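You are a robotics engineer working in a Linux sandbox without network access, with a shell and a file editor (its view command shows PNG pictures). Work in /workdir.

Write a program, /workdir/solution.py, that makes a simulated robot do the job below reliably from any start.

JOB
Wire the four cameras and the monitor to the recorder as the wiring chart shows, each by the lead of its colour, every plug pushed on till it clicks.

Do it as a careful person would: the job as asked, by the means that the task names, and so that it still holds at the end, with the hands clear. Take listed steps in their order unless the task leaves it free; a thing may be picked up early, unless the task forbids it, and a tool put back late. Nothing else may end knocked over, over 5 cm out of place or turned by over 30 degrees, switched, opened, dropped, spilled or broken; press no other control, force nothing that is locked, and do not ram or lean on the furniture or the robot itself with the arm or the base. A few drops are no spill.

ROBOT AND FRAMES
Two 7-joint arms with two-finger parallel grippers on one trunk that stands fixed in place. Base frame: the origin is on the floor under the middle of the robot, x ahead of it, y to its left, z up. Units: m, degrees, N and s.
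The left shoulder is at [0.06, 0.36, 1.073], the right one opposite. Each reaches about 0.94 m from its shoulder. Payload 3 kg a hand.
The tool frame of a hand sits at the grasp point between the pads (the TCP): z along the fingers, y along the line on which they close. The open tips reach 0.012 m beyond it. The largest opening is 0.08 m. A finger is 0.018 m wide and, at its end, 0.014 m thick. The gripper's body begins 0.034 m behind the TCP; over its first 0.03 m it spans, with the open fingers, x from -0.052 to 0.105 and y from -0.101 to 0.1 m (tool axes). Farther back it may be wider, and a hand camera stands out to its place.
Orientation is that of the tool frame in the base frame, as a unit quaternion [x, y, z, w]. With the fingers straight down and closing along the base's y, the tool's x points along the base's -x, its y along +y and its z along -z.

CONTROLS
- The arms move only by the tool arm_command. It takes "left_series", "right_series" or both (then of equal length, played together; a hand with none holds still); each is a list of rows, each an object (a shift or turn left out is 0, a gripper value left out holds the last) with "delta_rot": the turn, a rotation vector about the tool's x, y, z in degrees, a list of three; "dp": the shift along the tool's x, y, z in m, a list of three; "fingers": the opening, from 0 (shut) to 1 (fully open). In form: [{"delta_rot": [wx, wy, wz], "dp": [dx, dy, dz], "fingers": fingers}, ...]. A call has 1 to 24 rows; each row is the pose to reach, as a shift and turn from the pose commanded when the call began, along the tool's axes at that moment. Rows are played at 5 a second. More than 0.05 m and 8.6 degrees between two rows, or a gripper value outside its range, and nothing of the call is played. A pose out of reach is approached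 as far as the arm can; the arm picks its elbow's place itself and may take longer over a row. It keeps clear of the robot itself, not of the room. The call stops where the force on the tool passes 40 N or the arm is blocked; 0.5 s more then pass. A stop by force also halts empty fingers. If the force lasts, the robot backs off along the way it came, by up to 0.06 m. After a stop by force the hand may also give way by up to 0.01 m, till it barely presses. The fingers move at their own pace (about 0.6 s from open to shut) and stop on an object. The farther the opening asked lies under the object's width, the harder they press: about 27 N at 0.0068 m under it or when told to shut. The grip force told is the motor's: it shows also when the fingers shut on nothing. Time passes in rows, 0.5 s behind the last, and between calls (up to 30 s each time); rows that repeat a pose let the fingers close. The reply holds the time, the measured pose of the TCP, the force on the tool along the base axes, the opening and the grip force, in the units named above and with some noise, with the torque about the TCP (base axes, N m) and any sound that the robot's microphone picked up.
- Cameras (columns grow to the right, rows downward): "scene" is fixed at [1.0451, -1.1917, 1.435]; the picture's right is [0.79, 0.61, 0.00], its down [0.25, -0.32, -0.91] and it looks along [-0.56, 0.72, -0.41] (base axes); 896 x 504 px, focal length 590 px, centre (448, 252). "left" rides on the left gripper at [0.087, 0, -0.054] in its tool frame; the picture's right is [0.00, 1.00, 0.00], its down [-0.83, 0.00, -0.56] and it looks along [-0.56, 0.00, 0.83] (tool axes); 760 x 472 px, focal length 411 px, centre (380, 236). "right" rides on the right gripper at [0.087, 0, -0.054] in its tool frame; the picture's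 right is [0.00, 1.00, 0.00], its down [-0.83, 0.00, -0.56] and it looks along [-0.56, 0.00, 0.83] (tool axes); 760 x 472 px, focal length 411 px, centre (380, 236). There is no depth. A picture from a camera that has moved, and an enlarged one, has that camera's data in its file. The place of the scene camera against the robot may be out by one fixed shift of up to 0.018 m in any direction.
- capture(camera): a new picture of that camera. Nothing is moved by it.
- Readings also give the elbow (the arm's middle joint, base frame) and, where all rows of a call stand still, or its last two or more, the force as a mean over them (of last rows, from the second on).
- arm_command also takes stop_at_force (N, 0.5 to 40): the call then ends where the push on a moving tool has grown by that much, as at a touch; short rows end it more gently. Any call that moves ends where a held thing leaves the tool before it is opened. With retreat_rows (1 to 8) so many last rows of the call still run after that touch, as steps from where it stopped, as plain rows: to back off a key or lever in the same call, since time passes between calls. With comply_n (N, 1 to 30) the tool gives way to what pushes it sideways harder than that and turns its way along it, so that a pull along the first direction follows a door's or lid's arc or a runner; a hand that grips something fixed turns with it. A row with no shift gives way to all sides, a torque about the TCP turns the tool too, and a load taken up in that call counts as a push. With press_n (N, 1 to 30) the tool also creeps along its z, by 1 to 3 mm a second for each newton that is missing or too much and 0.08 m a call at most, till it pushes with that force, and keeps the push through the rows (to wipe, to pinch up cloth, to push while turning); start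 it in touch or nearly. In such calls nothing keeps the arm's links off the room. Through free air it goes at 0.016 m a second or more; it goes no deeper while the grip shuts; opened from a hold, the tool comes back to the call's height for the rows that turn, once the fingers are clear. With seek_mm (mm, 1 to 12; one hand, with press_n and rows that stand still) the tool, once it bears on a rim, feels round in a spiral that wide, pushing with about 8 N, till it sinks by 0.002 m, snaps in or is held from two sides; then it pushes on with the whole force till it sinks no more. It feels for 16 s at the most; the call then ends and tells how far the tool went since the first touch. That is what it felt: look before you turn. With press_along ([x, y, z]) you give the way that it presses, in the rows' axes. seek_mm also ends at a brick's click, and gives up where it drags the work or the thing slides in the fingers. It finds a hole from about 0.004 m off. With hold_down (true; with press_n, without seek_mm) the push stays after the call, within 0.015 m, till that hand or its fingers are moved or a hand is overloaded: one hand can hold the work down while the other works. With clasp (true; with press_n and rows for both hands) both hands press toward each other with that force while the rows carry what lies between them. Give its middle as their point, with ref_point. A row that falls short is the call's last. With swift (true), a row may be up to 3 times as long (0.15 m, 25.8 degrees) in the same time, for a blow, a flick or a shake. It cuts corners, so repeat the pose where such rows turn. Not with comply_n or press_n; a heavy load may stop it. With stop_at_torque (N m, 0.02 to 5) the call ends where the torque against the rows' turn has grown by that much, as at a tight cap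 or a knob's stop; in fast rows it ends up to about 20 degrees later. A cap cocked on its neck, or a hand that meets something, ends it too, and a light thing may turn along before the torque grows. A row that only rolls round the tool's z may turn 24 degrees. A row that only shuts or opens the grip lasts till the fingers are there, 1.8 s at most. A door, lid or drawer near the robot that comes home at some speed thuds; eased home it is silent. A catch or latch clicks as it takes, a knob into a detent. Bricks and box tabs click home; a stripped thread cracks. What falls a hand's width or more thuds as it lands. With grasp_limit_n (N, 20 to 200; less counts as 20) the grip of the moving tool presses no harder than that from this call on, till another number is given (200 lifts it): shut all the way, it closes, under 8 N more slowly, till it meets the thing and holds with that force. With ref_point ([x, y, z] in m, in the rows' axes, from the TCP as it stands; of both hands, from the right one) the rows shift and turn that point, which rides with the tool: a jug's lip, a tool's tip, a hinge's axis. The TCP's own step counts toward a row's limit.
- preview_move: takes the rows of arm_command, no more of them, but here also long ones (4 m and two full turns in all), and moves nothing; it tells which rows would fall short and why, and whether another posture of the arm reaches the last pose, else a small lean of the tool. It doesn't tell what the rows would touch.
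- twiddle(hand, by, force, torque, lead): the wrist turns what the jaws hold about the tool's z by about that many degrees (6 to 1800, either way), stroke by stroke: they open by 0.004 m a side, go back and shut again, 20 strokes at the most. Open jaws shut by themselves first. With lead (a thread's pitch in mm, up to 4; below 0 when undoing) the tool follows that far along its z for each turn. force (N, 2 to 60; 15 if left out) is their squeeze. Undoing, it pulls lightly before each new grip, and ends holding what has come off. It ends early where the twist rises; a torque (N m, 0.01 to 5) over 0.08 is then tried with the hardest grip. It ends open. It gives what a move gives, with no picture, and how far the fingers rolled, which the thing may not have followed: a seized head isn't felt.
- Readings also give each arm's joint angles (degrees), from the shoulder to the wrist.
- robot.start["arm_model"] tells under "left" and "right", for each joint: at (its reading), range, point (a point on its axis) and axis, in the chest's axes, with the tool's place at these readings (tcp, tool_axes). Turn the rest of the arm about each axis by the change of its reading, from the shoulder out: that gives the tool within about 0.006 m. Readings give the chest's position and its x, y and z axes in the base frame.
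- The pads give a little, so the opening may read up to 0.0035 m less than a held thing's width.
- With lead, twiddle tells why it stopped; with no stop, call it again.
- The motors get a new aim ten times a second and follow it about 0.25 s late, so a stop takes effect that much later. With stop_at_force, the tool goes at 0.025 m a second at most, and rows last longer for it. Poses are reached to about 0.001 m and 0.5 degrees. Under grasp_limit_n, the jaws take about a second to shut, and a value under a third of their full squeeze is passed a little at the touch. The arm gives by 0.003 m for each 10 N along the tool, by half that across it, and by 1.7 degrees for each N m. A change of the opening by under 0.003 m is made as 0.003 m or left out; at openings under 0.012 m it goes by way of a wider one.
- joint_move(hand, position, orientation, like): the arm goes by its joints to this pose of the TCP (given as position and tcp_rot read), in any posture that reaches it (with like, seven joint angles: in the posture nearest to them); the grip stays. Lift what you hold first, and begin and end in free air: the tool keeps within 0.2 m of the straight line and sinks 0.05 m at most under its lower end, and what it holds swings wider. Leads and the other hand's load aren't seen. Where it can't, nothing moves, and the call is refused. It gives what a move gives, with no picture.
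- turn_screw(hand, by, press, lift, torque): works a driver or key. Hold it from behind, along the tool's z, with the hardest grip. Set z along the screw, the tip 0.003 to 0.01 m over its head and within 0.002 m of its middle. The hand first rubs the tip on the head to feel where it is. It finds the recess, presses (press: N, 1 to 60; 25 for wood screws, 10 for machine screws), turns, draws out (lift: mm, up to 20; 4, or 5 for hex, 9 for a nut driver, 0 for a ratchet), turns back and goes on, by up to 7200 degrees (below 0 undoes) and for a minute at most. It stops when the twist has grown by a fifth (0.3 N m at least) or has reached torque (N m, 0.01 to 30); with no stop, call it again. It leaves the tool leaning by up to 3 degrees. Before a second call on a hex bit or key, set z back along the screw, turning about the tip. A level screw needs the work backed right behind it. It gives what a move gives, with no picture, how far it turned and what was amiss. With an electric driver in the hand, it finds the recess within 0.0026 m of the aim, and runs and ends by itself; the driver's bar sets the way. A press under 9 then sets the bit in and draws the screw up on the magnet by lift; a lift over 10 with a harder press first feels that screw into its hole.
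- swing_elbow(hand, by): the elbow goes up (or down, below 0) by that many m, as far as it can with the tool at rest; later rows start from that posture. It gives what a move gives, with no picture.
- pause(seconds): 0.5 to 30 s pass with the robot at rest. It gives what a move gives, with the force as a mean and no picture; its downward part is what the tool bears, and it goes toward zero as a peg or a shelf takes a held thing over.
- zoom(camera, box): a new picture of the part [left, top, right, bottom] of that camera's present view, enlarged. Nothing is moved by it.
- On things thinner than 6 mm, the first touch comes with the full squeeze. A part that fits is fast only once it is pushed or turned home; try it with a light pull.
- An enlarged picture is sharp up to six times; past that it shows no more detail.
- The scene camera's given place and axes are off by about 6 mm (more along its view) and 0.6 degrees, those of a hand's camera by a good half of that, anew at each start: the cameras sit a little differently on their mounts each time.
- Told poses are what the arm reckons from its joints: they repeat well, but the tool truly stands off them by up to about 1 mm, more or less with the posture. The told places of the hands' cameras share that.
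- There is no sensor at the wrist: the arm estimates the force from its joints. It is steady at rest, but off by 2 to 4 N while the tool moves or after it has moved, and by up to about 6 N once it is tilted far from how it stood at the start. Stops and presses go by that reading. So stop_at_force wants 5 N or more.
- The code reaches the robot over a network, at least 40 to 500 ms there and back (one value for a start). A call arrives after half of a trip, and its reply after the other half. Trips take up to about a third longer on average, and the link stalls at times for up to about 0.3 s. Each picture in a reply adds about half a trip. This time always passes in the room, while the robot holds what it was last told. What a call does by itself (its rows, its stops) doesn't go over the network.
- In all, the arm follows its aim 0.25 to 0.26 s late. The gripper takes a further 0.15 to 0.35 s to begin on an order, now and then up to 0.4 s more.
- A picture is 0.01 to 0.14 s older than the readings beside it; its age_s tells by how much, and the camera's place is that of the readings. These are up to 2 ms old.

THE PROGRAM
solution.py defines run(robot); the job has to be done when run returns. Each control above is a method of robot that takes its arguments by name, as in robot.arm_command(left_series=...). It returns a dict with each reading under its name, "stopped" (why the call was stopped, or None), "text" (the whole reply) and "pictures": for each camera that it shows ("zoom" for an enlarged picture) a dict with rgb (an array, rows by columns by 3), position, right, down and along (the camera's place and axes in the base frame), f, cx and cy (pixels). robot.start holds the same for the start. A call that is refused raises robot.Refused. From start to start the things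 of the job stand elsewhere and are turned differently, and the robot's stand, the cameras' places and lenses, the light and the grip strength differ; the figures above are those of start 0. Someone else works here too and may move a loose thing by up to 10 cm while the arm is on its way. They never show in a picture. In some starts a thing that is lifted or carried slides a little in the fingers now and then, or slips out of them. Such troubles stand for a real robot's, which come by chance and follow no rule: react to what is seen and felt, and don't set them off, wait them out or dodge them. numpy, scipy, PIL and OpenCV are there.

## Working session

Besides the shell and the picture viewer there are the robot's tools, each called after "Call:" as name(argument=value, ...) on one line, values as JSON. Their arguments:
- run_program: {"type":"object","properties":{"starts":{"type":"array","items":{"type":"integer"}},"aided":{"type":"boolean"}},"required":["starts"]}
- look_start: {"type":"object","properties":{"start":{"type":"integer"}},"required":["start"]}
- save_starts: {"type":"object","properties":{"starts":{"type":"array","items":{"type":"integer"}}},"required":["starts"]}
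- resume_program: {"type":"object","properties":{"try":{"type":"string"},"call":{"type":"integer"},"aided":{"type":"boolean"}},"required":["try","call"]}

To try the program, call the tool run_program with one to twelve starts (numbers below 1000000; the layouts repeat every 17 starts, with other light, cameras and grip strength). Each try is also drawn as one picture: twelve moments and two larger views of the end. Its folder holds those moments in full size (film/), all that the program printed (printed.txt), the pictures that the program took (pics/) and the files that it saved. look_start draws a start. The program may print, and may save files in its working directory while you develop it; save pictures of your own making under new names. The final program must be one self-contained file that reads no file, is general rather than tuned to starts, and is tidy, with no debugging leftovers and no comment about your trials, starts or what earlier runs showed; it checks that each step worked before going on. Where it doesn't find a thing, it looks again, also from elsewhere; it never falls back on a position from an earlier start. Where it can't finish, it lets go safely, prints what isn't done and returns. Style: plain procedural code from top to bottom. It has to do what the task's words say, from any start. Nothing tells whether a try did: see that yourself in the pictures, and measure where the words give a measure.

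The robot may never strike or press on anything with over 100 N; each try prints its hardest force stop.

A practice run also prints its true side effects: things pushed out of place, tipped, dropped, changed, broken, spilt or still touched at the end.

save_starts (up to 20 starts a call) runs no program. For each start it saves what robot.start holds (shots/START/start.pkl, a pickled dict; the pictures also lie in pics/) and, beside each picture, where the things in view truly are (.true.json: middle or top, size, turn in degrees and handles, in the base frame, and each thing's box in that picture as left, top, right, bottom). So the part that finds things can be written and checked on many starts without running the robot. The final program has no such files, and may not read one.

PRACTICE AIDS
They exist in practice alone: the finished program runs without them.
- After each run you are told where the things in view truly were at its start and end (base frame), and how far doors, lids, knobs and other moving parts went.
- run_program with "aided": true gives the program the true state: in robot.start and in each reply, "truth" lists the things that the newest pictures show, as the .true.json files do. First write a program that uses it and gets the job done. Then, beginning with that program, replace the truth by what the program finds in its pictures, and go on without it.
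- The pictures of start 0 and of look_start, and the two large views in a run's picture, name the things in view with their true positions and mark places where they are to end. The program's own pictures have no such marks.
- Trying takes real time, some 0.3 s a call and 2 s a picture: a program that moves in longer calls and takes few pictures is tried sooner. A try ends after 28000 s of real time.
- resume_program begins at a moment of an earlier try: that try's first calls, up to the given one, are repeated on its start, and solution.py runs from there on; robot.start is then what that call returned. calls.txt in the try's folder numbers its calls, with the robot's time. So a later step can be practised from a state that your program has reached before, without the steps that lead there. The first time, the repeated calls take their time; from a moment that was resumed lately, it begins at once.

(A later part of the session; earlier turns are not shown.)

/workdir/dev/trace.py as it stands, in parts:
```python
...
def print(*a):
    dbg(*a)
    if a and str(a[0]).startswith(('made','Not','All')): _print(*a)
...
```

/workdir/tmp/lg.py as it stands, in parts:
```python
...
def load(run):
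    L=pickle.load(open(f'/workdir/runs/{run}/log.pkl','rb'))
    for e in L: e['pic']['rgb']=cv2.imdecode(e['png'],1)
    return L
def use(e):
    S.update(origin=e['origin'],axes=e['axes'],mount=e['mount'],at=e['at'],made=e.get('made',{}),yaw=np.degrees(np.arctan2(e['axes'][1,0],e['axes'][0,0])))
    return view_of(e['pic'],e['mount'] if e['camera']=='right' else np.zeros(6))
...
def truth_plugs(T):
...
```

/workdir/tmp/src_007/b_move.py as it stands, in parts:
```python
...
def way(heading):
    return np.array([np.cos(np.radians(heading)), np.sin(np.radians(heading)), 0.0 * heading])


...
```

```bash
cd /workdir && cat tmp/lg.py && cat dev/log.py dev/trace.py && cat mk.sh && ls runs && python - <<'E'
import json
d=json.load(open('shots/0/pics/000_scene.true.json'))
print(type(d))
print(json.dumps(d)[:3000])
E
```

```text
import pickle,glob,sys
SRC=''.join(open(f).read() for f in sorted(glob.glob('/workdir/src/[a-z]_*.py')))
exec(SRC)
def load(run):
    L=pickle.load(open(f'/workdir/runs/{run}/log.pkl','rb'))
    for e in L: e['pic']['rgb']=cv2.imdecode(e['png'],1)
    return L
def use(e):
    S.update(origin=e['origin'],axes=e['axes'],mount=e['mount'],at=e['at'],made=e.get('made',{}),yaw=np.degrees(np.arctan2(e['axes'][1,0],e['axes'][0,0])))
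    return view_of(e['pic'],e['mount'] if e['camera']=='right' else np.zeros(6))
def tb(P): return S['axes'].T@(np.array(P)-S['origin'])
def truth_plugs(T):
    out=[]
    for t in T or []:
        if t['name'].endswith('patch plug'):
            c=t['name'].split()[0]; ld=[x for x in T if x['name']==c+' patch lead']
            P=tb(t['centre']); a=None
            if ld:
                e=min([tb(x) for x in ld[0]['corners']],key=lambda x:np.linalg.norm(x-P)); a=np.degrees(np.arctan2((P-e)[1],(P-e)[0]))
            out.append((c,P,a,t.get('tilt')))
    return out
def tile(ims,cols,out='tmp/a.png',scale=1):
    H=max(i.shape[0] for i in ims); W=max(i.shape[1] for i in ims); rows=(len(ims)+cols-1)//cols
    M=np.zeros((rows*H,cols*W,3),np.uint8)
    for k,i in enumerate(ims): M[k//cols*H:k//cols*H+i.shape[0],k%cols*W:k%cols*W+i.shape[1]]=i if i.ndim==3 else i[...,None]
    cv2.imwrite('/workdir/'+out,cv2.resize(M,None,fx=scale,fy=scale,interpolation=cv2.INTER_AREA)[:,:,::-1])
PAL=dict(red=(255,0,0),green=(0,200,0),blue=(0,80,255),yellow=(255,220,0),white=(255,255,255))
def paint(maps): return np.clip(sum(maps[c][...,None]*np.array(PAL[c]) for c in PAL),0,255).astype(np.uint8)

# ---- dev logging
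import pickle, time
LOG=[]
_take=take_picture
def take_picture(camera="right", box=None):
    reply = S["robot"].capture(camera=camera) if box is None else S["robot"].zoom(camera=camera, box=box)
    pic=next(iter(reply["pictures"].values()))
    import inspect
    tag='/'.join(f.function for f in inspect.stack()[1:5] if f.function not in('look',))
    LOG.append(dict(pic={k:v for k,v in pic.items()},tag=tag,at=S.get('at'),mount=S.get('mount'),origin=S.get('origin'),axes=S.get('axes'),truth=reply.get('truth'),camera=camera,box=box,made=dict(S.get('made',{})),extra=S.get('extra'),t=S['reply']['time']))
    S['truth']=reply.get('truth')
    return pic
def dump():
    for e in LOG:
        if 'rgb' in e['pic']: e['png']=cv2.imencode('.png',e['pic']['rgb'])[1]; e['pic']={k:v for k,v in e['pic'].items() if k!='rgb'}
    pickle.dump(LOG,open('log.pkl','wb'))
_adj=adjust_frame
def adjust_frame(s,g):
    m=_adj(s,g); print('adjust',[len(h) for _,h in s],np.round(np.median(m),2),np.round(m.max(),2),np.round(S['mount'][:3]*1000,1),np.round(np.degrees(S['mount'][3:]),2),np.round(S['origin'],4),round(S['yaw'],2)); return m
_gb=guess_board
def guess_board(p):
    g=_gb(p); print('guess',[(round(float(s),2),np.round(o,3).tolist(),float(y)) for s,o,y in g[:2]]); return g
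def tb(P): return S['axes'].T@(np.array(P)-S['origin'])
def truth_plugs():
    out=[]
    T=S['truth'] or []
    for t in T:
        if t['name'].endswith('patch plug'):
            c=t['name'].split()[0]; ld=[x for x in T if x['name']==c+' patch lead']
            P=tb(t['centre']); a=None
            if ld:
                e=min([tb(x) for x in ld[0]['corners']],key=lambda x:np.linalg.norm(x-P)); a=np.degrees(np.arctan2((P-e)[1],(P-e)[0]))
            out.append((c,P,a,t.get('tilt')))
    return out

import builtins, traceback
_out=open('dbg.txt','w')
def dbg(*a):
    builtins.print(*a,file=_out,flush=True)
def f3(x): return '['+' '.join('%.4f'%v if abs(v)<1 and i<3 else '%.1f'%v for i,v in enumerate(np.ravel(x)))+']'
def fp(p): return f"{p['colour']}{f3(p['centre'])} hd{p['heading']:.0f} p{p['pitch']:.0f} s{p.get('score',0):.2f} m{p.get('match',0):.2f}"
_print=print
def print(*a):
    dbg(*a)
    if a and str(a[0]).startswith(('made','Not','All')): _print(*a)
_move=move
def move(*st,**kw):
    ok=_move(*st,**kw); r=S['reply']
    ex=[l for l in r['text'].split('\n') if not l.startswith(('left_','right_','chest','time','left joints','right joints'))]
    if not ok or ex or 'stop_at_force' in kw or kw.get('opening')==0:
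        dbg(f"    mv t={r['time']} ok={ok} goal{f3(st[-1])} meas{f3(measured_pose(S['at'][3]))} F={r['right_contact_force']} w={r['right_gripper_width']}",' | '.join(ex)[:260], '' if ok else r['right_joint angles'])
    import inspect
    if SCENE and inspect.stack()[1].function=='lift_out_and_lay': take_picture('scene')
    return ok
SCENE=True
def traced(name,show):
    f=globals()[name]
    def g(*a,**k):
        t=time.process_time(); r=f(*a,**k); s=show(r,*a)
        if s: dbg(f"{name} t={S['reply']['time']:.0f} cpu={time.process_time()-t:.1f} pic{len(LOG)-1}:",s)
        return r
    globals()[name]=g
def near_truth(colour):
    T=truth_plugs()
    if not T: return ''
    c,p,a,t=min(T,key=lambda x:np.linalg.norm(x[1]-S['at'][:3])); pose=measured_pose(S['at'][3])
    return f" truth inhand {f3(tool_axes(*pose[3:]).T@(p-pose[:3]))} tilt {t} (hand tilt {pose[4]:.1f})"
def ih(r): return 'None' if r is None else f3(r)
traced('survey',lambda r:'\n      '+'; '.join(f"{p['colour'][0]}({p['centre'][0]:.3f},{p['centre'][1]:.3f},{p['heading']:.0f}|{p['match']:.1f})" for p in r[1]))
traced('choose_step',lambda r,*a: 'None' if r is None else f"=========== {r['cost']:.1f} {fp(r['plug'])} {r['socket']} {r['heading']:.0f} {f3(r['laying'][0]) if 'laying' in r else ''}")
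traced('look_closely',lambda r,*a: 'None' if r is None else fp(r[1]))
traced('grasp',lambda r,*a: ih(r))
traced('rake',lambda r,*a: str(r))
traced('see_held_plug',lambda r,*a: ih(r)+f" m{S['lastmatch']:.2f}"+near_truth(None))
traced('lift_out_and_lay',lambda r,*a: str(r))
traced('push_on',lambda r,*a: str(r))
traced('put_down',lambda r,*a: 'done')
_grasp=grasp
def grasp(*a):
    r=_grasp(*a)
    if r is not None: take_picture()
    return r
_fit=fit_plug
def fit_plug(v,p,s):
    r=_fit(v,p,s); S['lastfit']=r
    if len(v)>1: dbg('    fit2',fp(r))
    LOG[-1].setdefault('fits',[]).append(({k:x for k,x in p.items() if k!='view'},{k:x for k,x in r.items() if k!='view'},s))
    return r
_run=run
def run(robot):
    try: _run(robot)
    except Exception: dbg(traceback.format_exc()); _print(traceback.format_exc()[-600:])
    dump()
#!/bin/bash
# mk.sh [extra files...] : solution.py = src/*.py + extras
cd /workdir; cat src/[a-z]_*.py "$@" > solution.py; python -m py_compile solution.py
002_start0
003_start0
004_start0
005_start21
005_start28
006_start20
006_start21
007_start23
007_start24
008_start23
008_start24
<class 'dict'>
{"time_s": 0.0, "things": [{"name": "yellow patch lead", "centre": [0.734, -0.061, 0.744], "corners": [[0.859, -0.197, 0.748], [0.859, -0.197, 0.748], [0.627, 0.089, 0.748], [0.627, 0.089, 0.748]], "top_z": 0.749, "box": [626, 293, 687, 387]}, {"name": "yellow patch plug", "centre": [0.614, 0.11, 0.748], "size": [0.015, 0.017, 0.05], "yaw": -125.0, "tilt": 89, "foot_top_z": [0.74, 0.756], "box": [620, 282, 629, 295]}, {"name": "yellow patch plug", "centre": [0.876, -0.214, 0.748], "size": [0.015, 0.017, 0.05], "yaw": 31.0, "tilt": 90, "foot_top_z": [0.74, 0.755], "box": [685, 386, 704, 408]}, {"name": "blue patch lead", "centre": [0.688, 0.026, 0.743], "corners":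 [[0.546, 0.136, 0.748], [0.817, -0.095, 0.748], [0.817, -0.095, 0.748], [0.546, 0.136, 0.748]], "top_z": 0.748, "box": [602, 278, 682, 355]}, {"name": "blue patch plug", "centre": [0.532, 0.156, 0.748], "size": [0.015, 0.017, 0.05], "yaw": 17.0, "tilt": 90, "foot_top_z": [0.74, 0.755], "box": [596, 267, 605, 279]}, {"name": "blue patch plug", "centre": [0.827, -0.118, 0.748], "size": [0.015, 0.017, 0.05], "yaw": 5.0, "tilt": 90, "foot_top_z": [0.74, 0.755], "box": [678, 354, 689, 373]}, {"name": "red patch lead", "centre": [0.608, -0.204, 0.743], "corners": [[0.478, -0.073, 0.748], [0.737, -0.337, 0.748], [0.737, -0.337, 0.748], [0.478, -0.073, 0.748]], "top_z": 0.748, "box": [539, 301, 594, 400]}, {"name": "red patch plug", "centre": [0.46, -0.055, 0.748], "size": [0.015, 0.017, 0.05], "yaw": 35.0, "tilt": 90, "foot_top_z": [0.74, 0.755], "box": [531, 289, 541, 302]}, {"name": "red patch plug", "centre": [0.755, -0.354, 0.748], "size": [0.015, 0.017, 0.05], "yaw": 35.0, "tilt": 90, "foot_top_z": [0.74, 0.755], "box": [593, 399, 608, 422]}, {"name": "green patch lead", "centre": [0.6, -0.062, 0.743], "corners": [[0.469, 0.069, 0.748], [0.731, -0.192, 0.748], [0.731, -0.192, 0.748], [0.469, 0.069, 0.748]], "top_z": 0.748, "box": [563, 279, 622, 362]}, {"name": "green patch plug", "centre": [0.451, 0.086, 0.748], "size": [0.015, 0.017, 0.05], "yaw": 38.0, "tilt": 90, "foot_top_z": [0.74, 0.755], "box": [555, 269, 565, 281]}, {"name": "green patch plug", "centre": [0.749, -0.21, 0.748], "size": [0.015, 0.017, 0.05], "yaw": 38.0, "tilt": 90, "foot_top_z": [0.74, 0.755], "box": [621, 361, 637, 381]}, {"name": "white patch lead", "centre": [0.604, -0.137, 0.743], "corners": [[0.732, -0.271, 0.748], [0.732, -0.271, 0.748], [0.476, -0.003, 0.748], [0.476, -0.003, 0.748]], "top_z":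 0.748, "box": [552, 290, 606, 381]}, {"name": "white patch plug", "centre": [0.459, 0.015, 0.748], "size": [0.015, 0.017, 0.05], "yaw": 36.0, "tilt": 90, "foot_top_z": [0.74, 0.755], "box": [545, 279, 554, 292]}, {"name": "white patch plug", "centre": [0.749, -0.289, 0.748], "size": [0.015, 0.017, 0.05], "yaw": 36.0, "tilt": 90, "foot_top_z": [0.74, 0.755], "box": [605, 380, 620, 402]}, {"name": "wiring chart", "centre": [0.918, 0.224, 0.873], "size": [0.42, 0.193, 0.265], "yaw": -52.0, "tilt": 0, "foot_top_z": [0.74, 
```

View /workdir/start0/pics/000_scene.png

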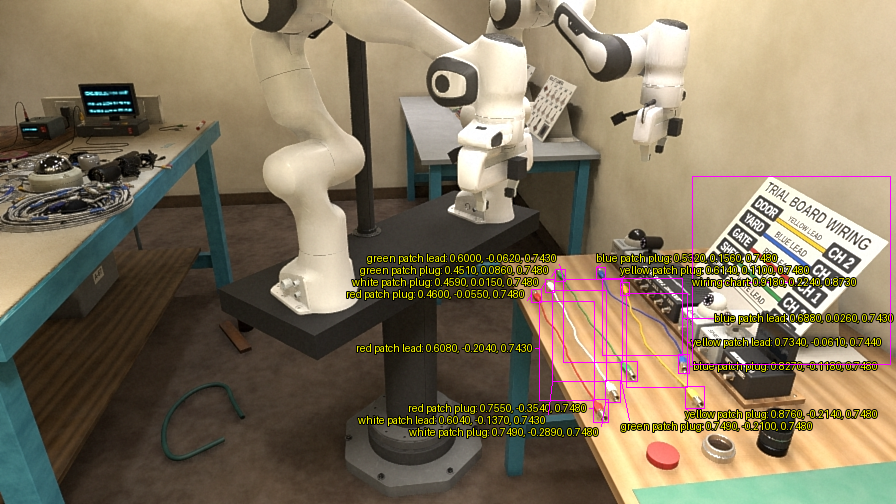

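```bash
cd /workdir && python - <<'E'
import json
d=json.load(open('shots/0/pics/000_scene.true.json'))
for t in d['things'][15:]: print({k:v for k,v in t.items() if k!='box'})
E
ls tmp/*.py | tr '\n' ' '; grep -l "shots" tmp/*.py
```

```text
{'name': 'wiring chart', 'centre': [0.918, 0.224, 0.873], 'size': [0.42, 0.193, 0.265], 'yaw': -52.0, 'tilt': 0, 'foot_top_z': [0.74, 1.005]}
tmp/cam.py tmp/crop.py tmp/lg.py tmp/mm.py tmp/mont.py tmp/p.py tmp/sv.py tmp/t1.py tmp/t10.py tmp/t11.py tmp/t12.py tmp/t13.py tmp/t14.py tmp/t15.py tmp/t16.py tmp/t17.py tmp/t18.py tmp/t19.py tmp/t2.py tmp/t20.py tmp/t21.py tmp/t3.py tmp/t4.py tmp/t5.py tmp/t6.py tmp/t7.py tmp/t8.py tmp/t9.py tmp/mont.py
tmp/t2.py
tmp/t4.py
tmp/t5.py
tmp/t6.py
tmp/t7.py
tmp/t8.py
tmp/t9.py
```

```bash
cd /workdir && cat tmp/t9.py | head -40; echo ------; cat tmp/t7.py | head -40; cat tmp/sv.py; head -30 runs/008_start23/dbg.txt | cut -c1-260
```

```text
exec(open('tmp/lg.py').read().replace("exec(SRC)","exec(SRC.replace('        lit = ramp(','        view[\"f3\"]=np.dstack([rg,gb,green,blue,log[...,0]-log[...,2]])\\n        lit = ramp('))"))
import json
org={3:(0.385,0.532),12:(0.385,0.532),6:(0.335,0.582),14:(0.335,0.582)}
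U=np.array([1,-1,0])/2**.5; N=np.array([1,1,0])/2**.5
V=[]
for s in range(17):
    d=pickle.load(open(f'shots/{s}/start.pkl','rb')); o=org.get(s,(0.435,0.532))
    S.update(origin=o[0]*U+o[1]*N+UP*0.74,axes=np.stack([U,N,UP],1))
    for k in ('left','right'):
        V.append((view_of(d['pictures'][k]),truth_plugs(json.load(open(f'shots/{s}/pics/000_{k}.true.json'))['things'])))
for run in ('006_start21','006_start20'):
    for e in load(run)[9:]:
        if e['camera']=='right': v=use(e); V.append((v,truth_plugs(e['truth'])))
D={c:[] for c in list(PAL)+['wood']}
for v,P in V:
    m=colour_maps(v)
    for c,p,a,_ in P:
        q=project(v,p)
        if a is None or not in_picture(v,q,25) or behind_fingers(v,p): continue
        g=project(v,p+np.arange(-0.011,0.004,0.001)[:,None,None]*way(a)+np.arange(-0.004,0.0041,0.001)[None,:,None]*way(a+90))
        f=sample(m[c],g)
        for off in [(0,0)]:
            F=np.dstack([sample(v['f3'][...,i].astype(np.float32),g) for i in range(5)]).reshape(-1,5); D[c].append(np.r_[np.median(F,0),f.mean(),sample(m['white'],g).mean()])
    G=level_grid((-0.28,0.4),(-0.28,-0.01),0,0.01); g=project(v,G); ok=in_picture(v,g,5)&~behind_fingers(v,G)
    lead=cv2.dilate(sum(m.values()),np.ones((15,15))); ok&=sample(lead,g)<0.9
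    D['wood']+=list(np.dstack([sample(v['f3'][...,i].astype(np.float32),g) for i in range(5)]+[sample(m['yellow'],g),sample(m['white'],g)])[ok])
for c in D:
    print(c,len(D[c]),'rg gb green blue absRB own white'); print(np.round(np.percentile(D[c],[0.1,3,10,50,90,97,99.9],axis=0).T,2))
------
import pickle,time
exec(''.join(open('src/'+f).read() for f in ('a_head.py','b_move.py','c_see.py','d_board.py')).replace("        if all(np.linalg.norm(origin - other)","        S.setdefault('sc',{})[(tuple(origin),yaw)]=score\n        if all(np.linalg.norm(origin - other)"))
U=np.array([1,-1,0])/2**.5; N=np.array([1,1,0])/2**.5
print(np.abs(tool_axes(30,10,5)-(Rotation.from_euler('z',30,degrees=True)*Rotation.from_euler('x',5,degrees=True)*Rotation.from_euler('y',-10,degrees=True)*Rotation.from_quat([0,1,0,0])).as_matrix()).max())
for s in range(17):
    d=pickle.load(open(f'shots/{s}/start.pkl','rb')); t=time.time()
    g=guess_board(list(d['pictures'].items()))
    print(s,[(round(o@U,3),round(o@N,3),y,round(float(S['sc'][(tuple(o),y)]),2)) for o,y in g],round(time.time()-t,1))
# sv.py run [first last cols scale] : orthophotos of the survey pictures
exec(open('/workdir/tmp/lg.py').read())
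L=load(sys.argv[1]); a=[float(x) for x in sys.argv[2:]]+[0,999,4,1][len(sys.argv)-2:]
ims=[]
for k,e in enumerate(L):
    if 'survey' in e['tag'] and e['at'][2]>0.35 and a[0]<=k<=a[1]:
        v=use(e); g=level_grid((-0.35,0.48),(-0.32,0.06),0.008,0.0018/a[3]); im=sample(cv2.GaussianBlur(v['rgb'],(0,0),0.5),project(v,g))[::-1].copy()
        cv2.putText(im,f"{k} t{e['t']:.0f}",(3,im.shape[0]-5),0,0.5,(255,0,255),1); ims.append(im)
tile(ims,int(a[2]))
guess [(-0.11, [0.65, 0.175, 0.74], -42.5), (-2.66, [0.665, 0.2, 0.74], -25.0)]
guess [(0.12, [0.66, 0.185, 0.74], -45.0), (-2.52, [0.685, 0.21, 0.74], -25.0)]
guess [(-0.17, [0.66, 0.185, 0.74], -45.0), (-1.84, [0.86, 0.51, 0.74], -122.5)]
guess [(-0.27, [0.655, 0.175, 0.74], -42.5), (-2.27, [0.695, 0.195, 0.74], -27.5)]
adjust [5] 0.06 0.14 [-0.1 -2.2  2.4] [ 0.18 -0.07 -0.26] [0.6495 0.1721 0.7421] -45.12
adjust [5, 5] 0.15 0.29 [ 0.8 -1.2  3.9] [ 0.15 -0.04 -0.32] [0.6498 0.1739 0.7421] -44.99
adjust [5, 5, 5] 0.26 0.71 [ 1.  -3.8  5.4] [-0.03  0.18 -0.39] [0.6491 0.1747 0.7396] -44.93
adjust [5, 5, 5, 3] 0.24 0.72 [ 1.  -3.8  5.4] [-0.03  0.19 -0.42] [0.6491 0.1748 0.7396] -44.89
adjust [5, 5, 5, 3, 5] 0.26 0.67 [ 1.6 -3.5  5.2] [-0.01  0.08 -0.35] [0.6491 0.175  0.7399] -44.96
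adjust [5, 5, 5, 3, 5, 5] 0.32 0.7 [ 0.8 -3.1  5.2] [ 0.09  0.21 -0.47] [0.6493 0.1748 0.7398] -44.84
adjust [5, 5, 5, 3, 5, 5, 7] 0.39 0.77 [ 1.8 -3.   4.9] [ 0.08 -0.01 -0.28] [0.6492 0.1749 0.74  ] -45.07
adjust [5, 5, 5, 3, 5, 5, 7, 5] 0.39 0.81 [ 2. -3.  5.] [ 0.11 -0.06 -0.26] [0.6492 0.1749 0.74  ] -45.09
adjust [7, 5, 5, 3, 5, 5, 7, 5] 0.4 0.79 [ 2.  -2.9  5. ] [ 0.13 -0.05 -0.27] [0.6492 0.1749 0.74  ] -45.08
survey t=52 cpu=2.5 pic13: 
      r(-0.053,-0.219,183|0.8); r(0.365,-0.233,-1|0.8); y(-0.130,-0.164,180|0.9); y(0.289,-0.164,1|0.9); g(0.158,-0.147,-0|0.7); g(-0.262,-0.141,178|0.7); b(0.176,-0.050,3|0.8); b(-0.243,-0.061,180|0.8); w(0.237,-0.196,6|0.8); w(-0.184,-0.246,182|0.7)
choose_step t=52 cpu=2.6 pic13: =========== 9.2 blue[0.1760 -0.0500 0.0080] hd3 p0 s1.00 m0.79 None 105 
look_closely t=61 cpu=0.4 pic14: blue[0.1763 -0.0500 0.0080] hd2 p0 s1.00 m0.86
    mv t=63.2 ok=True goal[0.1264 -0.0540 0.0831 90.0 12.0 0.0] meas[0.1267 -0.0541 0.0830 90.1 11.8 -0.3] F=[0.0, 0.5, -0.5] w=0.0  
    mv t=66.2 ok=True goal[0.1264 -0.0395 0.0146 90.0 12.0 0.0] meas[0.1266 -0.0394 0.0145 89.6 11.8 0.3] F=[0.2, 0.6, 0.2] w=0.0  
rake t=69 cpu=0.7 pic14: True
survey t=73 cpu=2.6 pic15: 
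      r(-0.053,-0.219,183|0.8); r(0.365,-0.233,-1|0.8); y(-0.130,-0.164,180|0.9); y(0.289,-0.163,1|0.9); g(0.157,-0.147,-0|0.7); g(-0.262,-0.141,178|0.7); b(0.174,-0.118,-0|0.8); b(-0.240,-0.061,177|0.8); w(0.237,-0.196,6|0.8); w(-0.183,-0.246,182|0.7)
choose_step t=73 cpu=3.6 pic15: =========== 10.4 blue[-0.2404 -0.0607 0.0080] hd177 p0 s0.99 m0.79 None 90 
look_closely t=83 cpu=0.3 pic16: blue[-0.2413 -0.0615 0.0080] hd178 p0 s1.00 m0.87
    mv t=85.1 ok=True goal[-0.1913 -0.0655 0.0831 90.0 12.0 0.0] meas[-0.1916 -0.0644 0.0834 89.9 12.1 0.1] F=[-0.8, 0.0, 0.4] w=0.0  
    mv t=88.9 ok=True goal[-0.1913 -0.0509 0.0146 90.0 12.0 0.0] meas[-0.1915 -0.0511 0.0147 89.9 12.1 0.1] F=[-0.8, 0.2, 0.0] w=0.0  
rake t=92 cpu=0.6 pic16: True
survey t=96 cpu=2.4 pic17: 
      r(-0.053,-0.219,183|0.8); r(0.365,-0.233,-1|0.8); y(-0.130,-0.164,180|0.9); y(0.289,-0.164,-0|0.9); g(0.158,-0.147,0|0.7); g(-0.262,-0.140,178|0.8); b(0.175,-0.118,356|0.8); b(-0.242,-0.121,181|0.8); w(0.237,-0.196,6|0.8); w(-0.184,-0.246,182|0.7)
choose_step t=96 cpu=4.5 pic17: =========== 15.6 blue[-0.2425 -0.1210 0.0080] hd181 p-0 s0.99 m0.79 None 100 
```

```bash
cd /workdir && cat > tmp/lay.py <<'E'
import json,numpy as np,cv2
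org={3:(0.385,0.532),12:(0.385,0.532),6:(0.335,0.582),14:(0.335,0.582)}
U=np.array([1,-1,0])/2**.5; N=np.array([1,1,0])/2**.5
LAY={}
for s in range(17):
    o=org.get(s,(0.435,0.532)); T={}
    for k in ('scene','left','right'):
        for t in json.load(open(f'/workdir/shots/{s}/pics/000_{k}.true.json'))['things']:
            if t['name'].endswith('plug'):
                p=np.array([t['centre']@U-o[0],t['centre']@N-o[1]]) if 0 else np.array([np.dot(t['centre'],U)-o[0],np.dot(t['centre'],N)-o[1]])
                L=T.setdefault(t['name'].split()[0],[])
                if all(np.linalg.norm(p-q)>0.01 for q in L): L.append(p)
    LAY[s]={c:sorted(v,key=lambda p:p[0]) for c,v in T.items()}
if __name__=='__main__':
    PAL=dict(red=(255,0,0),green=(0,200,0),blue=(0,80,255),yellow=(255,220,0),white=(255,255,255))
    ims=[]
    for s,T in LAY.items():
        print(s,' | '.join(f"{c[0]} ({v[0][0]:.2f},{v[0][1]:.3f})({v[-1][0]:.2f},{v[-1][1]:.3f})" for c,v in sorted(T.items(),key=lambda x:-x[1][0][1]-x[1][-1][1])))
        im=np.full((200,420,3),90,np.uint8); px=lambda p:(int((p[0]+0.35)*500),int((0.07-p[1])*500))
        cv2.line(im,px((-0.31,-0.29)),px((0.5,-0.29)),(0,0,0)); cv2.line(im,px((-0.31,-0.29)),px((-0.31,0.07)),(0,0,0))
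        for u,c in zip((-0.23,-0.15,-0.074,-0.037,0,0.037,0.074,0.15,0.23,0.322),'yellow blue red yellow green blue white red green white'.split()): cv2.line(im,px((u,0)),px((u,0.015)),PAL[c],4)
        for c,v in T.items():
            cv2.line(im,px(v[0]),px(v[-1]),PAL[c],2); d=(v[-1]-v[0]); d/=np.linalg.norm(d)+1e-9
            for p in v: cv2.line(im,px(p-0.02*d),px(p+0.02*d),PAL[c],7)
        cv2.putText(im,str(s),(390,195),0,0.6,(255,0,255),1); ims.append(im)
    ims+= [ims[0]*0]*3
    cv2.imwrite('/workdir/tmp/a.png',np.vstack([np.hstack(ims[i:i+4]) for i in range(0,20,4)])[:,:,::-1])
E
python tmp/lay.py
```

```text
0 b (-0.17,-0.046)(0.23,-0.031) | y (-0.08,-0.020)(0.34,-0.064) | g (-0.18,-0.152)(0.24,-0.151) | w (-0.12,-0.197)(0.30,-0.207) | r (-0.07,-0.246)(0.35,-0.248)
1 b (-0.10,-0.020)(0.32,-0.031) | g (-0.16,-0.106)(0.26,-0.137) | y (0.18,-0.153)(0.18,-0.153) | w (-0.17,-0.175)(0.25,-0.204) | r (-0.10,-0.224)(0.32,-0.228)
2 g (-0.19,-0.056)(0.23,-0.077) | b (-0.06,-0.034)(0.35,-0.111) | y (-0.02,-0.019)(0.34,-0.207) | w (-0.14,-0.169)(0.28,-0.138) | r (-0.14,-0.259)(0.28,-0.258)
3 b (-0.12,-0.018)(0.29,-0.061) | g (-0.19,-0.150)(0.20,-0.037) | r (-0.09,-0.232)(0.32,-0.117) | y (0.09,-0.190)(0.41,-0.170) | w (-0.23,-0.207)(0.19,-0.219)
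4 b (-0.15,-0.048)(0.27,-0.049) | g (-0.07,-0.023)(0.32,-0.146) | y (-0.05,-0.165)(0.35,-0.036) | w (-0.23,-0.200)(0.19,-0.217) | r (-0.08,-0.251)(0.34,-0.233)
5 b (-0.17,-0.038)(0.25,-0.068) | y (-0.02,-0.039)(0.39,-0.127) | g (-0.24,-0.094)(0.18,-0.140) | w (-0.20,-0.142)(0.22,-0.191) | r (-0.15,-0.254)(0.27,-0.236)
6 b (-0.24,-0.062)(0.18,-0.050) | g (-0.26,-0.141)(0.16,-0.147) | y (-0.13,-0.163)(0.29,-0.163) | w (-0.18,-0.247)(0.24,-0.197) | r (-0.05,-0.219)(0.37,-0.233)
7 b (-0.19,-0.015)(0.23,-0.041) | g (-0.20,-0.089)(0.22,-0.141) | y (-0.07,-0.159)(0.35,-0.165) | w (-0.20,-0.173)(0.22,-0.198) | r (-0.10,-0.223)(0.32,-0.227)
8 w (-0.25,-0.120)(0.16,-0.051) | b (-0.09,-0.111)(0.33,-0.082) | y (-0.09,-0.151)(0.33,-0.136) | g (-0.26,-0.196)(0.16,-0.136) | r (-0.18,-0.234)(0.24,-0.231)
9 b (-0.19,-0.053)(0.23,-0.035) | g (-0.14,-0.123)(0.28,-0.088) | y (-0.06,-0.059)(0.34,-0.154) | w (-0.25,-0.186)(0.17,-0.197) | r (-0.04,-0.222)(0.38,-0.255)
10 y (-0.15,-0.037)(0.27,-0.041) | b (-0.08,-0.106)(0.34,-0.084) | g (-0.25,-0.140)(0.16,-0.072) | w (-0.19,-0.224)(0.23,-0.219) | r (-0.06,-0.237)(0.36,-0.258)
11 b (-0.20,-0.030)(0.22,-0.017) | g (-0.16,-0.077)(0.26,-0.078) | y (-0.08,-0.038)(0.32,-0.154) | w (-0.18,-0.178)(0.24,-0.185) | r (-0.17,-0.251)(0.25,-0.257)
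12 b (-0.24,-0.097)(0.17,-0.033) | g (-0.22,-0.138)(0.20,-0.130) | y (-0.07,-0.171)(0.35,-0.153) | w (-0.26,-0.209)(0.16,-0.212) | r (-0.14,-0.251)(0.28,-0.243)
13 b (-0.06,-0.082)(0.36,-0.024) | w (-0.18,-0.151)(0.23,-0.067) | g (-0.18,-0.095)(0.23,-0.133) | y (-0.10,-0.178)(0.32,-0.165) | r (-0.18,-0.258)(0.24,-0.248)
14 b (-0.22,-0.066)(0.20,-0.028) | g (-0.11,-0.015)(0.30,-0.082) | y (-0.11,-0.168)(0.31,-0.177) | w (-0.22,-0.250)(0.20,-0.206) | r (-0.10,-0.245)(0.32,-0.236)
15 b (-0.07,-0.026)(0.34,-0.110) | g (-0.22,-0.093)(0.20,-0.132) | y (-0.11,-0.172)(0.31,-0.164) | w (-0.24,-0.220)(0.18,-0.201) | r (-0.14,-0.260)(0.28,-0.256)
16 b (-0.09,-0.077)(0.33,-0.046) | g (-0.08,-0.128)(0.34,-0.138) | y (-0.11,-0.171)(0.31,-0.199) | w (-0.21,-0.176)(0.21,-0.205) | r (-0.16,-0.250)(0.27,-0.249)
```

View /workdir/tmp/a.png

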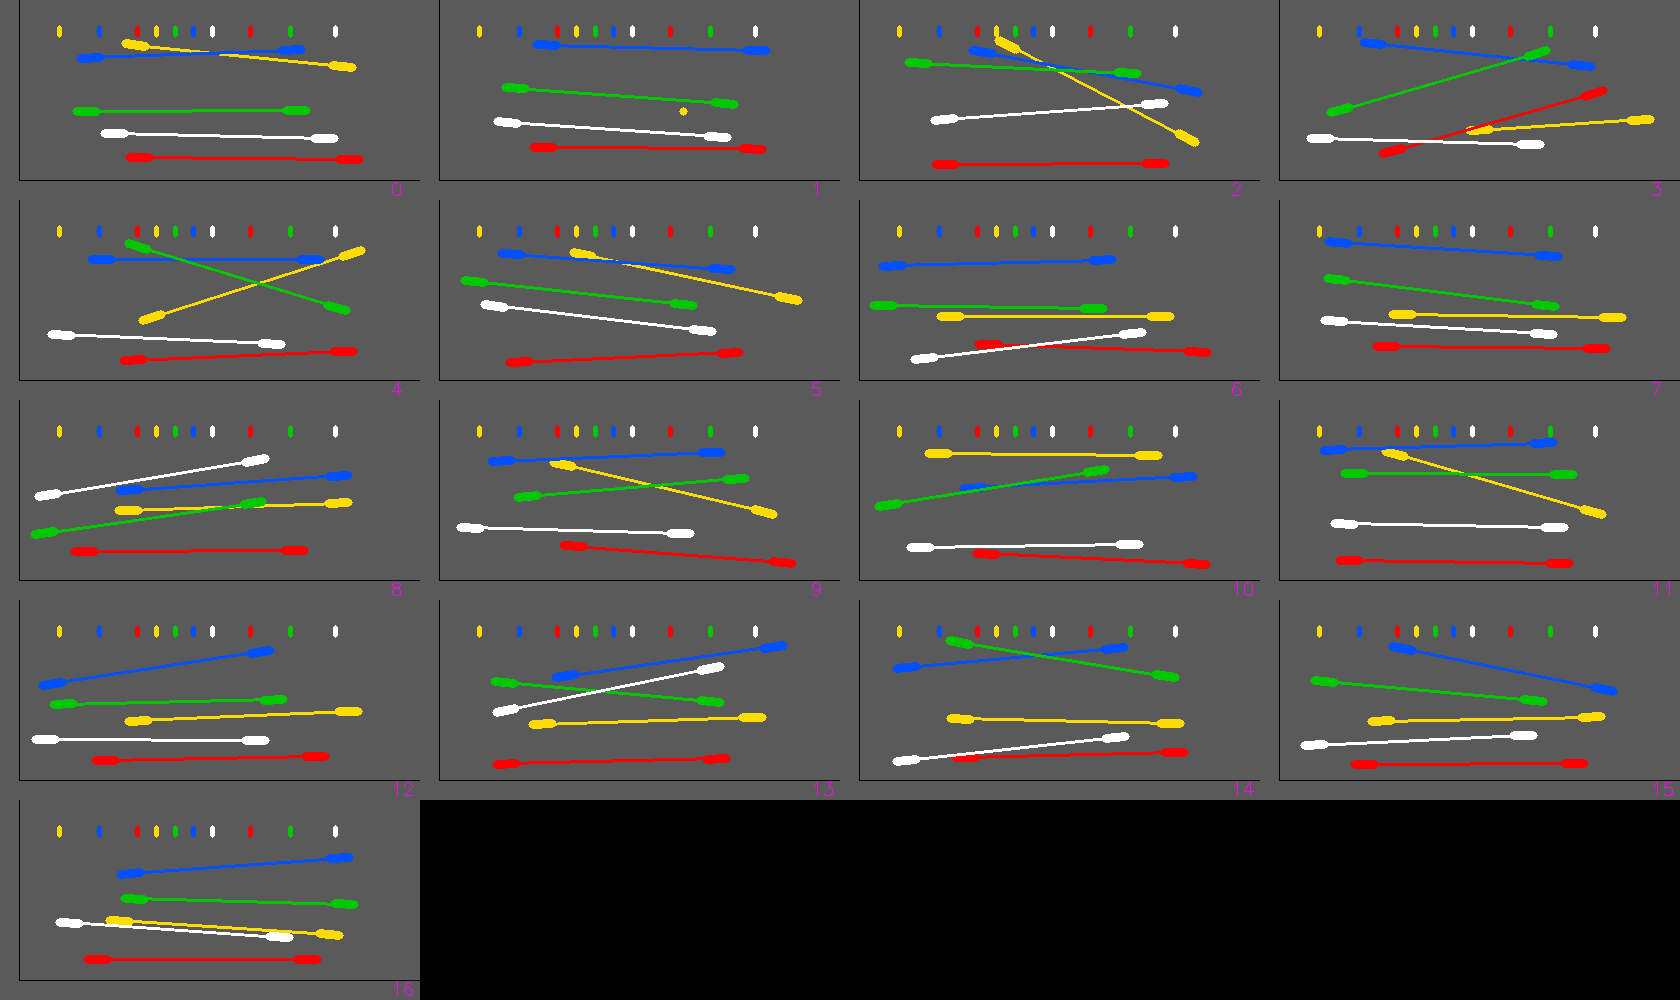

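```bash
cd /workdir && cat > tmp/t22.py <<'E'
exec(open('/workdir/tmp/lg.py').read())
for run in ('008_start23','008_start24'):
    L=load(run)
    for k,e in enumerate(L):
        if e['camera']=='scene' and e['at'][2]>0.4:
            use(e); T=truth_plugs(e['truth']); at=e['at']
            up=[t for t in T if t[1][2]>0.045 and t[1][2]<0.2]
            for c,p,a,t in up:
                d=p-at[:3]; print(run[-2:],k,c,np.round(at,2),'along %.3f side %.3f h %.3f'%(d@way(at[3]),d@way(at[3]+90),p[2]),t)
E
python tmp/t22.py; grep -E "^(rake|grasp|push_on|lift_out|choose|put)" runs/008_start23/dbg.txt | cut -c1-150
```

```text
23 25 yellow [ 0.34 -0.15  0.45 21.41 10.    0.  ] along -0.016 side 0.008 h 0.066 10
23 26 yellow [-0.17 -0.15  0.45 10.   10.    0.  ] along 0.022 side -0.013 h 0.071 17
23 38 white [ -0.24  -0.21   0.45 182.39  10.     0.  ] along 0.003 side 0.016 h 0.068 14
23 39 white [  0.2   -0.18   0.45 170.    10.     0.  ] along -0.060 side -0.007 h 0.064 3
23 46 blue [ 0.26 -0.19  0.45 -1.7  10.    0.  ] along -0.084 side -0.022 h 0.066 4
23 47 blue [-0.09 -0.24  0.45 10.   10.    0.  ] along -0.113 side 0.024 h 0.071 6
23 55 green [ -0.24  -0.21   0.45 199.18  10.     0.  ] along -0.047 side -0.002 h 0.066 6
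23 56 green [ 1.5e-01 -1.8e-01  4.5e-01  1.7e+02  1.0e+01  0.0e+00] along -0.101 side -0.002 h 0.069 4
23 69 red [-1.4000e-01 -2.1000e-01  4.5000e-01  1.7558e+02  1.0000e+01  0.0000e+00] along -0.004 side 0.001 h 0.067 11
23 70 red [ 1.4e-01 -1.8e-01  4.5e-01  1.7e+02  1.0e+01  0.0e+00] along 0.018 side 0.011 h 0.070 15
24 21 yellow [ 0.36 -0.17  0.45 25.32 10.    0.  ] along -0.027 side -0.033 h 0.067 10
24 22 yellow [-0.17 -0.24  0.45 10.   10.    0.  ] along -0.006 side -0.018 h 0.067 12
24 53 red [ 0.36 -0.21  0.45  5.27 10.    0.  ] along -0.032 side 0.051 h 0.069 11
24 54 red [-0.08 -0.12  0.45 10.   10.    0.  ] along -0.038 side -0.014 h 0.063 8
choose_step t=52 cpu=2.6 pic13: =========== 9.2 blue[0.1760 -0.0500 0.0080] hd3 p0 s1.00 m0.79 None 105 
rake t=69 cpu=0.7 pic14: True
choose_step t=73 cpu=3.6 pic15: =========== 10.4 blue[-0.2404 -0.0607 0.0080] hd177 p0 s0.99 m0.79 None 90 
rake t=92 cpu=0.6 pic16: True
choose_step t=96 cpu=4.5 pic17: =========== 15.6 blue[-0.2425 -0.1210 0.0080] hd181 p-0 s0.99 m0.79 None 100 
rake t=117 cpu=1.2 pic18: True
choose_step t=121 cpu=3.7 pic19: =========== 16.5 blue[0.1745 -0.1176 0.0080] hd-4 p0 s1.00 m0.81 None 80 
rake t=141 cpu=1.2 pic20: True
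choose_step t=144 cpu=4.8 pic21: =========== 17.4 yellow[0.2814 -0.1677 0.0080] hd22 p0 s1.00 m0.92 CH 2 22 [-0.1670 -0.1500 0.4500 10.0 10.0 0.0]
grasp t=165 cpu=1.1 pic23: [-0.0020 0.0000 0.0073 10.0]
lift_out_and_lay t=179 cpu=0.1 pic27: True
push_on t=195 cpu=1.1 pic28: True
choose_step t=198 cpu=4.2 pic29: =========== -14.9 yellow[-0.2344 -0.1661 0.0080] hd149 p0 s1.00 m0.95 DOOR 149 
grasp t=218 cpu=1.1 pic31: [-0.0020 0.0000 0.0073 10.0]
push_on t=234 cpu=1.4 pic33: True
choose_step t=238 cpu=4.4 pic34: =========== 20.0 white[-0.1825 -0.2459 0.0080] hd182 p0 s1.00 m0.72 OUT 182 [0.2040 -0.1800 0.4500 170.0 10.0 0.0]
grasp t=258 cpu=1.5 pic36: [-0.0020 0.0000 0.0073 10.0]
lift_out_and_lay t=272 cpu=0.1 pic40: True
push_on t=291 cpu=1.4 pic41: True
choose_step t=295 cpu=1.4 pic42: =========== 19.0 blue[0.1709 -0.1789 0.0080] hd-1 p0 s0.99 m0.82 CH 4 8 [-0.0930 -0.2400 0.4500 10.0 10.0 0.0]
grasp t=312 cpu=0.8 pic44: [0.0020 0.0000 0.0066 10.0]
lift_out_and_lay t=324 cpu=0.1 pic48: True
push_on t=347 cpu=1.2 pic49: True
choose_step t=356 cpu=1.1 pic51: =========== 20.4 green[-0.2719 -0.2360 0.0080] hd199 p0 s0.99 m0.72 CH 3 199 [0.1500 -0.1800 0.4500 170.0 10.0 0.0]
grasp t=373 cpu=1.1 pic53: [-0.0020 0.0000 0.0073 10.0]
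lift_out_and_lay t=386 cpu=0.1 pic57: True
push_on t=414 cpu=1.2 pic58: True
choose_step t=422 cpu=0.8 pic60: =========== -15.0 green[0.1773 -0.1852 0.0080] hd52 p0 s1.00 m0.71 SHED 52 
grasp t=437 cpu=0.9 pic62: [-0.0020 0.0000 0.0073 10.0]
push_on t=452 cpu=1.3 pic64: True
choose_step t=456 cpu=0.6 pic65: =========== 22.1 red[-0.0672 -0.2205 0.0080] hd175 p0 s1.00 m0.82 CH 1 175 [0.1360 -0.1800 0.4500 170.0 10.0 0.0]
grasp t=471 cpu=0.9 pic67: [-0.0020 0.0000 0.0073 10.0]
lift_out_and_lay t=483 cpu=0.1 pic71: True
push_on t=499 cpu=1.3 pic72: True
choose_step t=503 cpu=0.3 pic73: =========== -15.0 red[0.2276 -0.1940 0.0080] hd15 p0 s1.00 m0.76 GATE 15 
grasp t=518 cpu=1.1 pic75: [-0.0020 0.0000 0.0073 10.0]
push_on t=532 cpu=1.3 pic77: True
choose_step t=541 cpu=0.5 pic79: =========== -7.0 white[0.0567 0.0053 0.0080] hd93 p-0 s0.60 m0.74 None 105 
rake t=547 cpu=0.3 pic80: False
choose_step t=551 cpu=0.2 pic81: None
```

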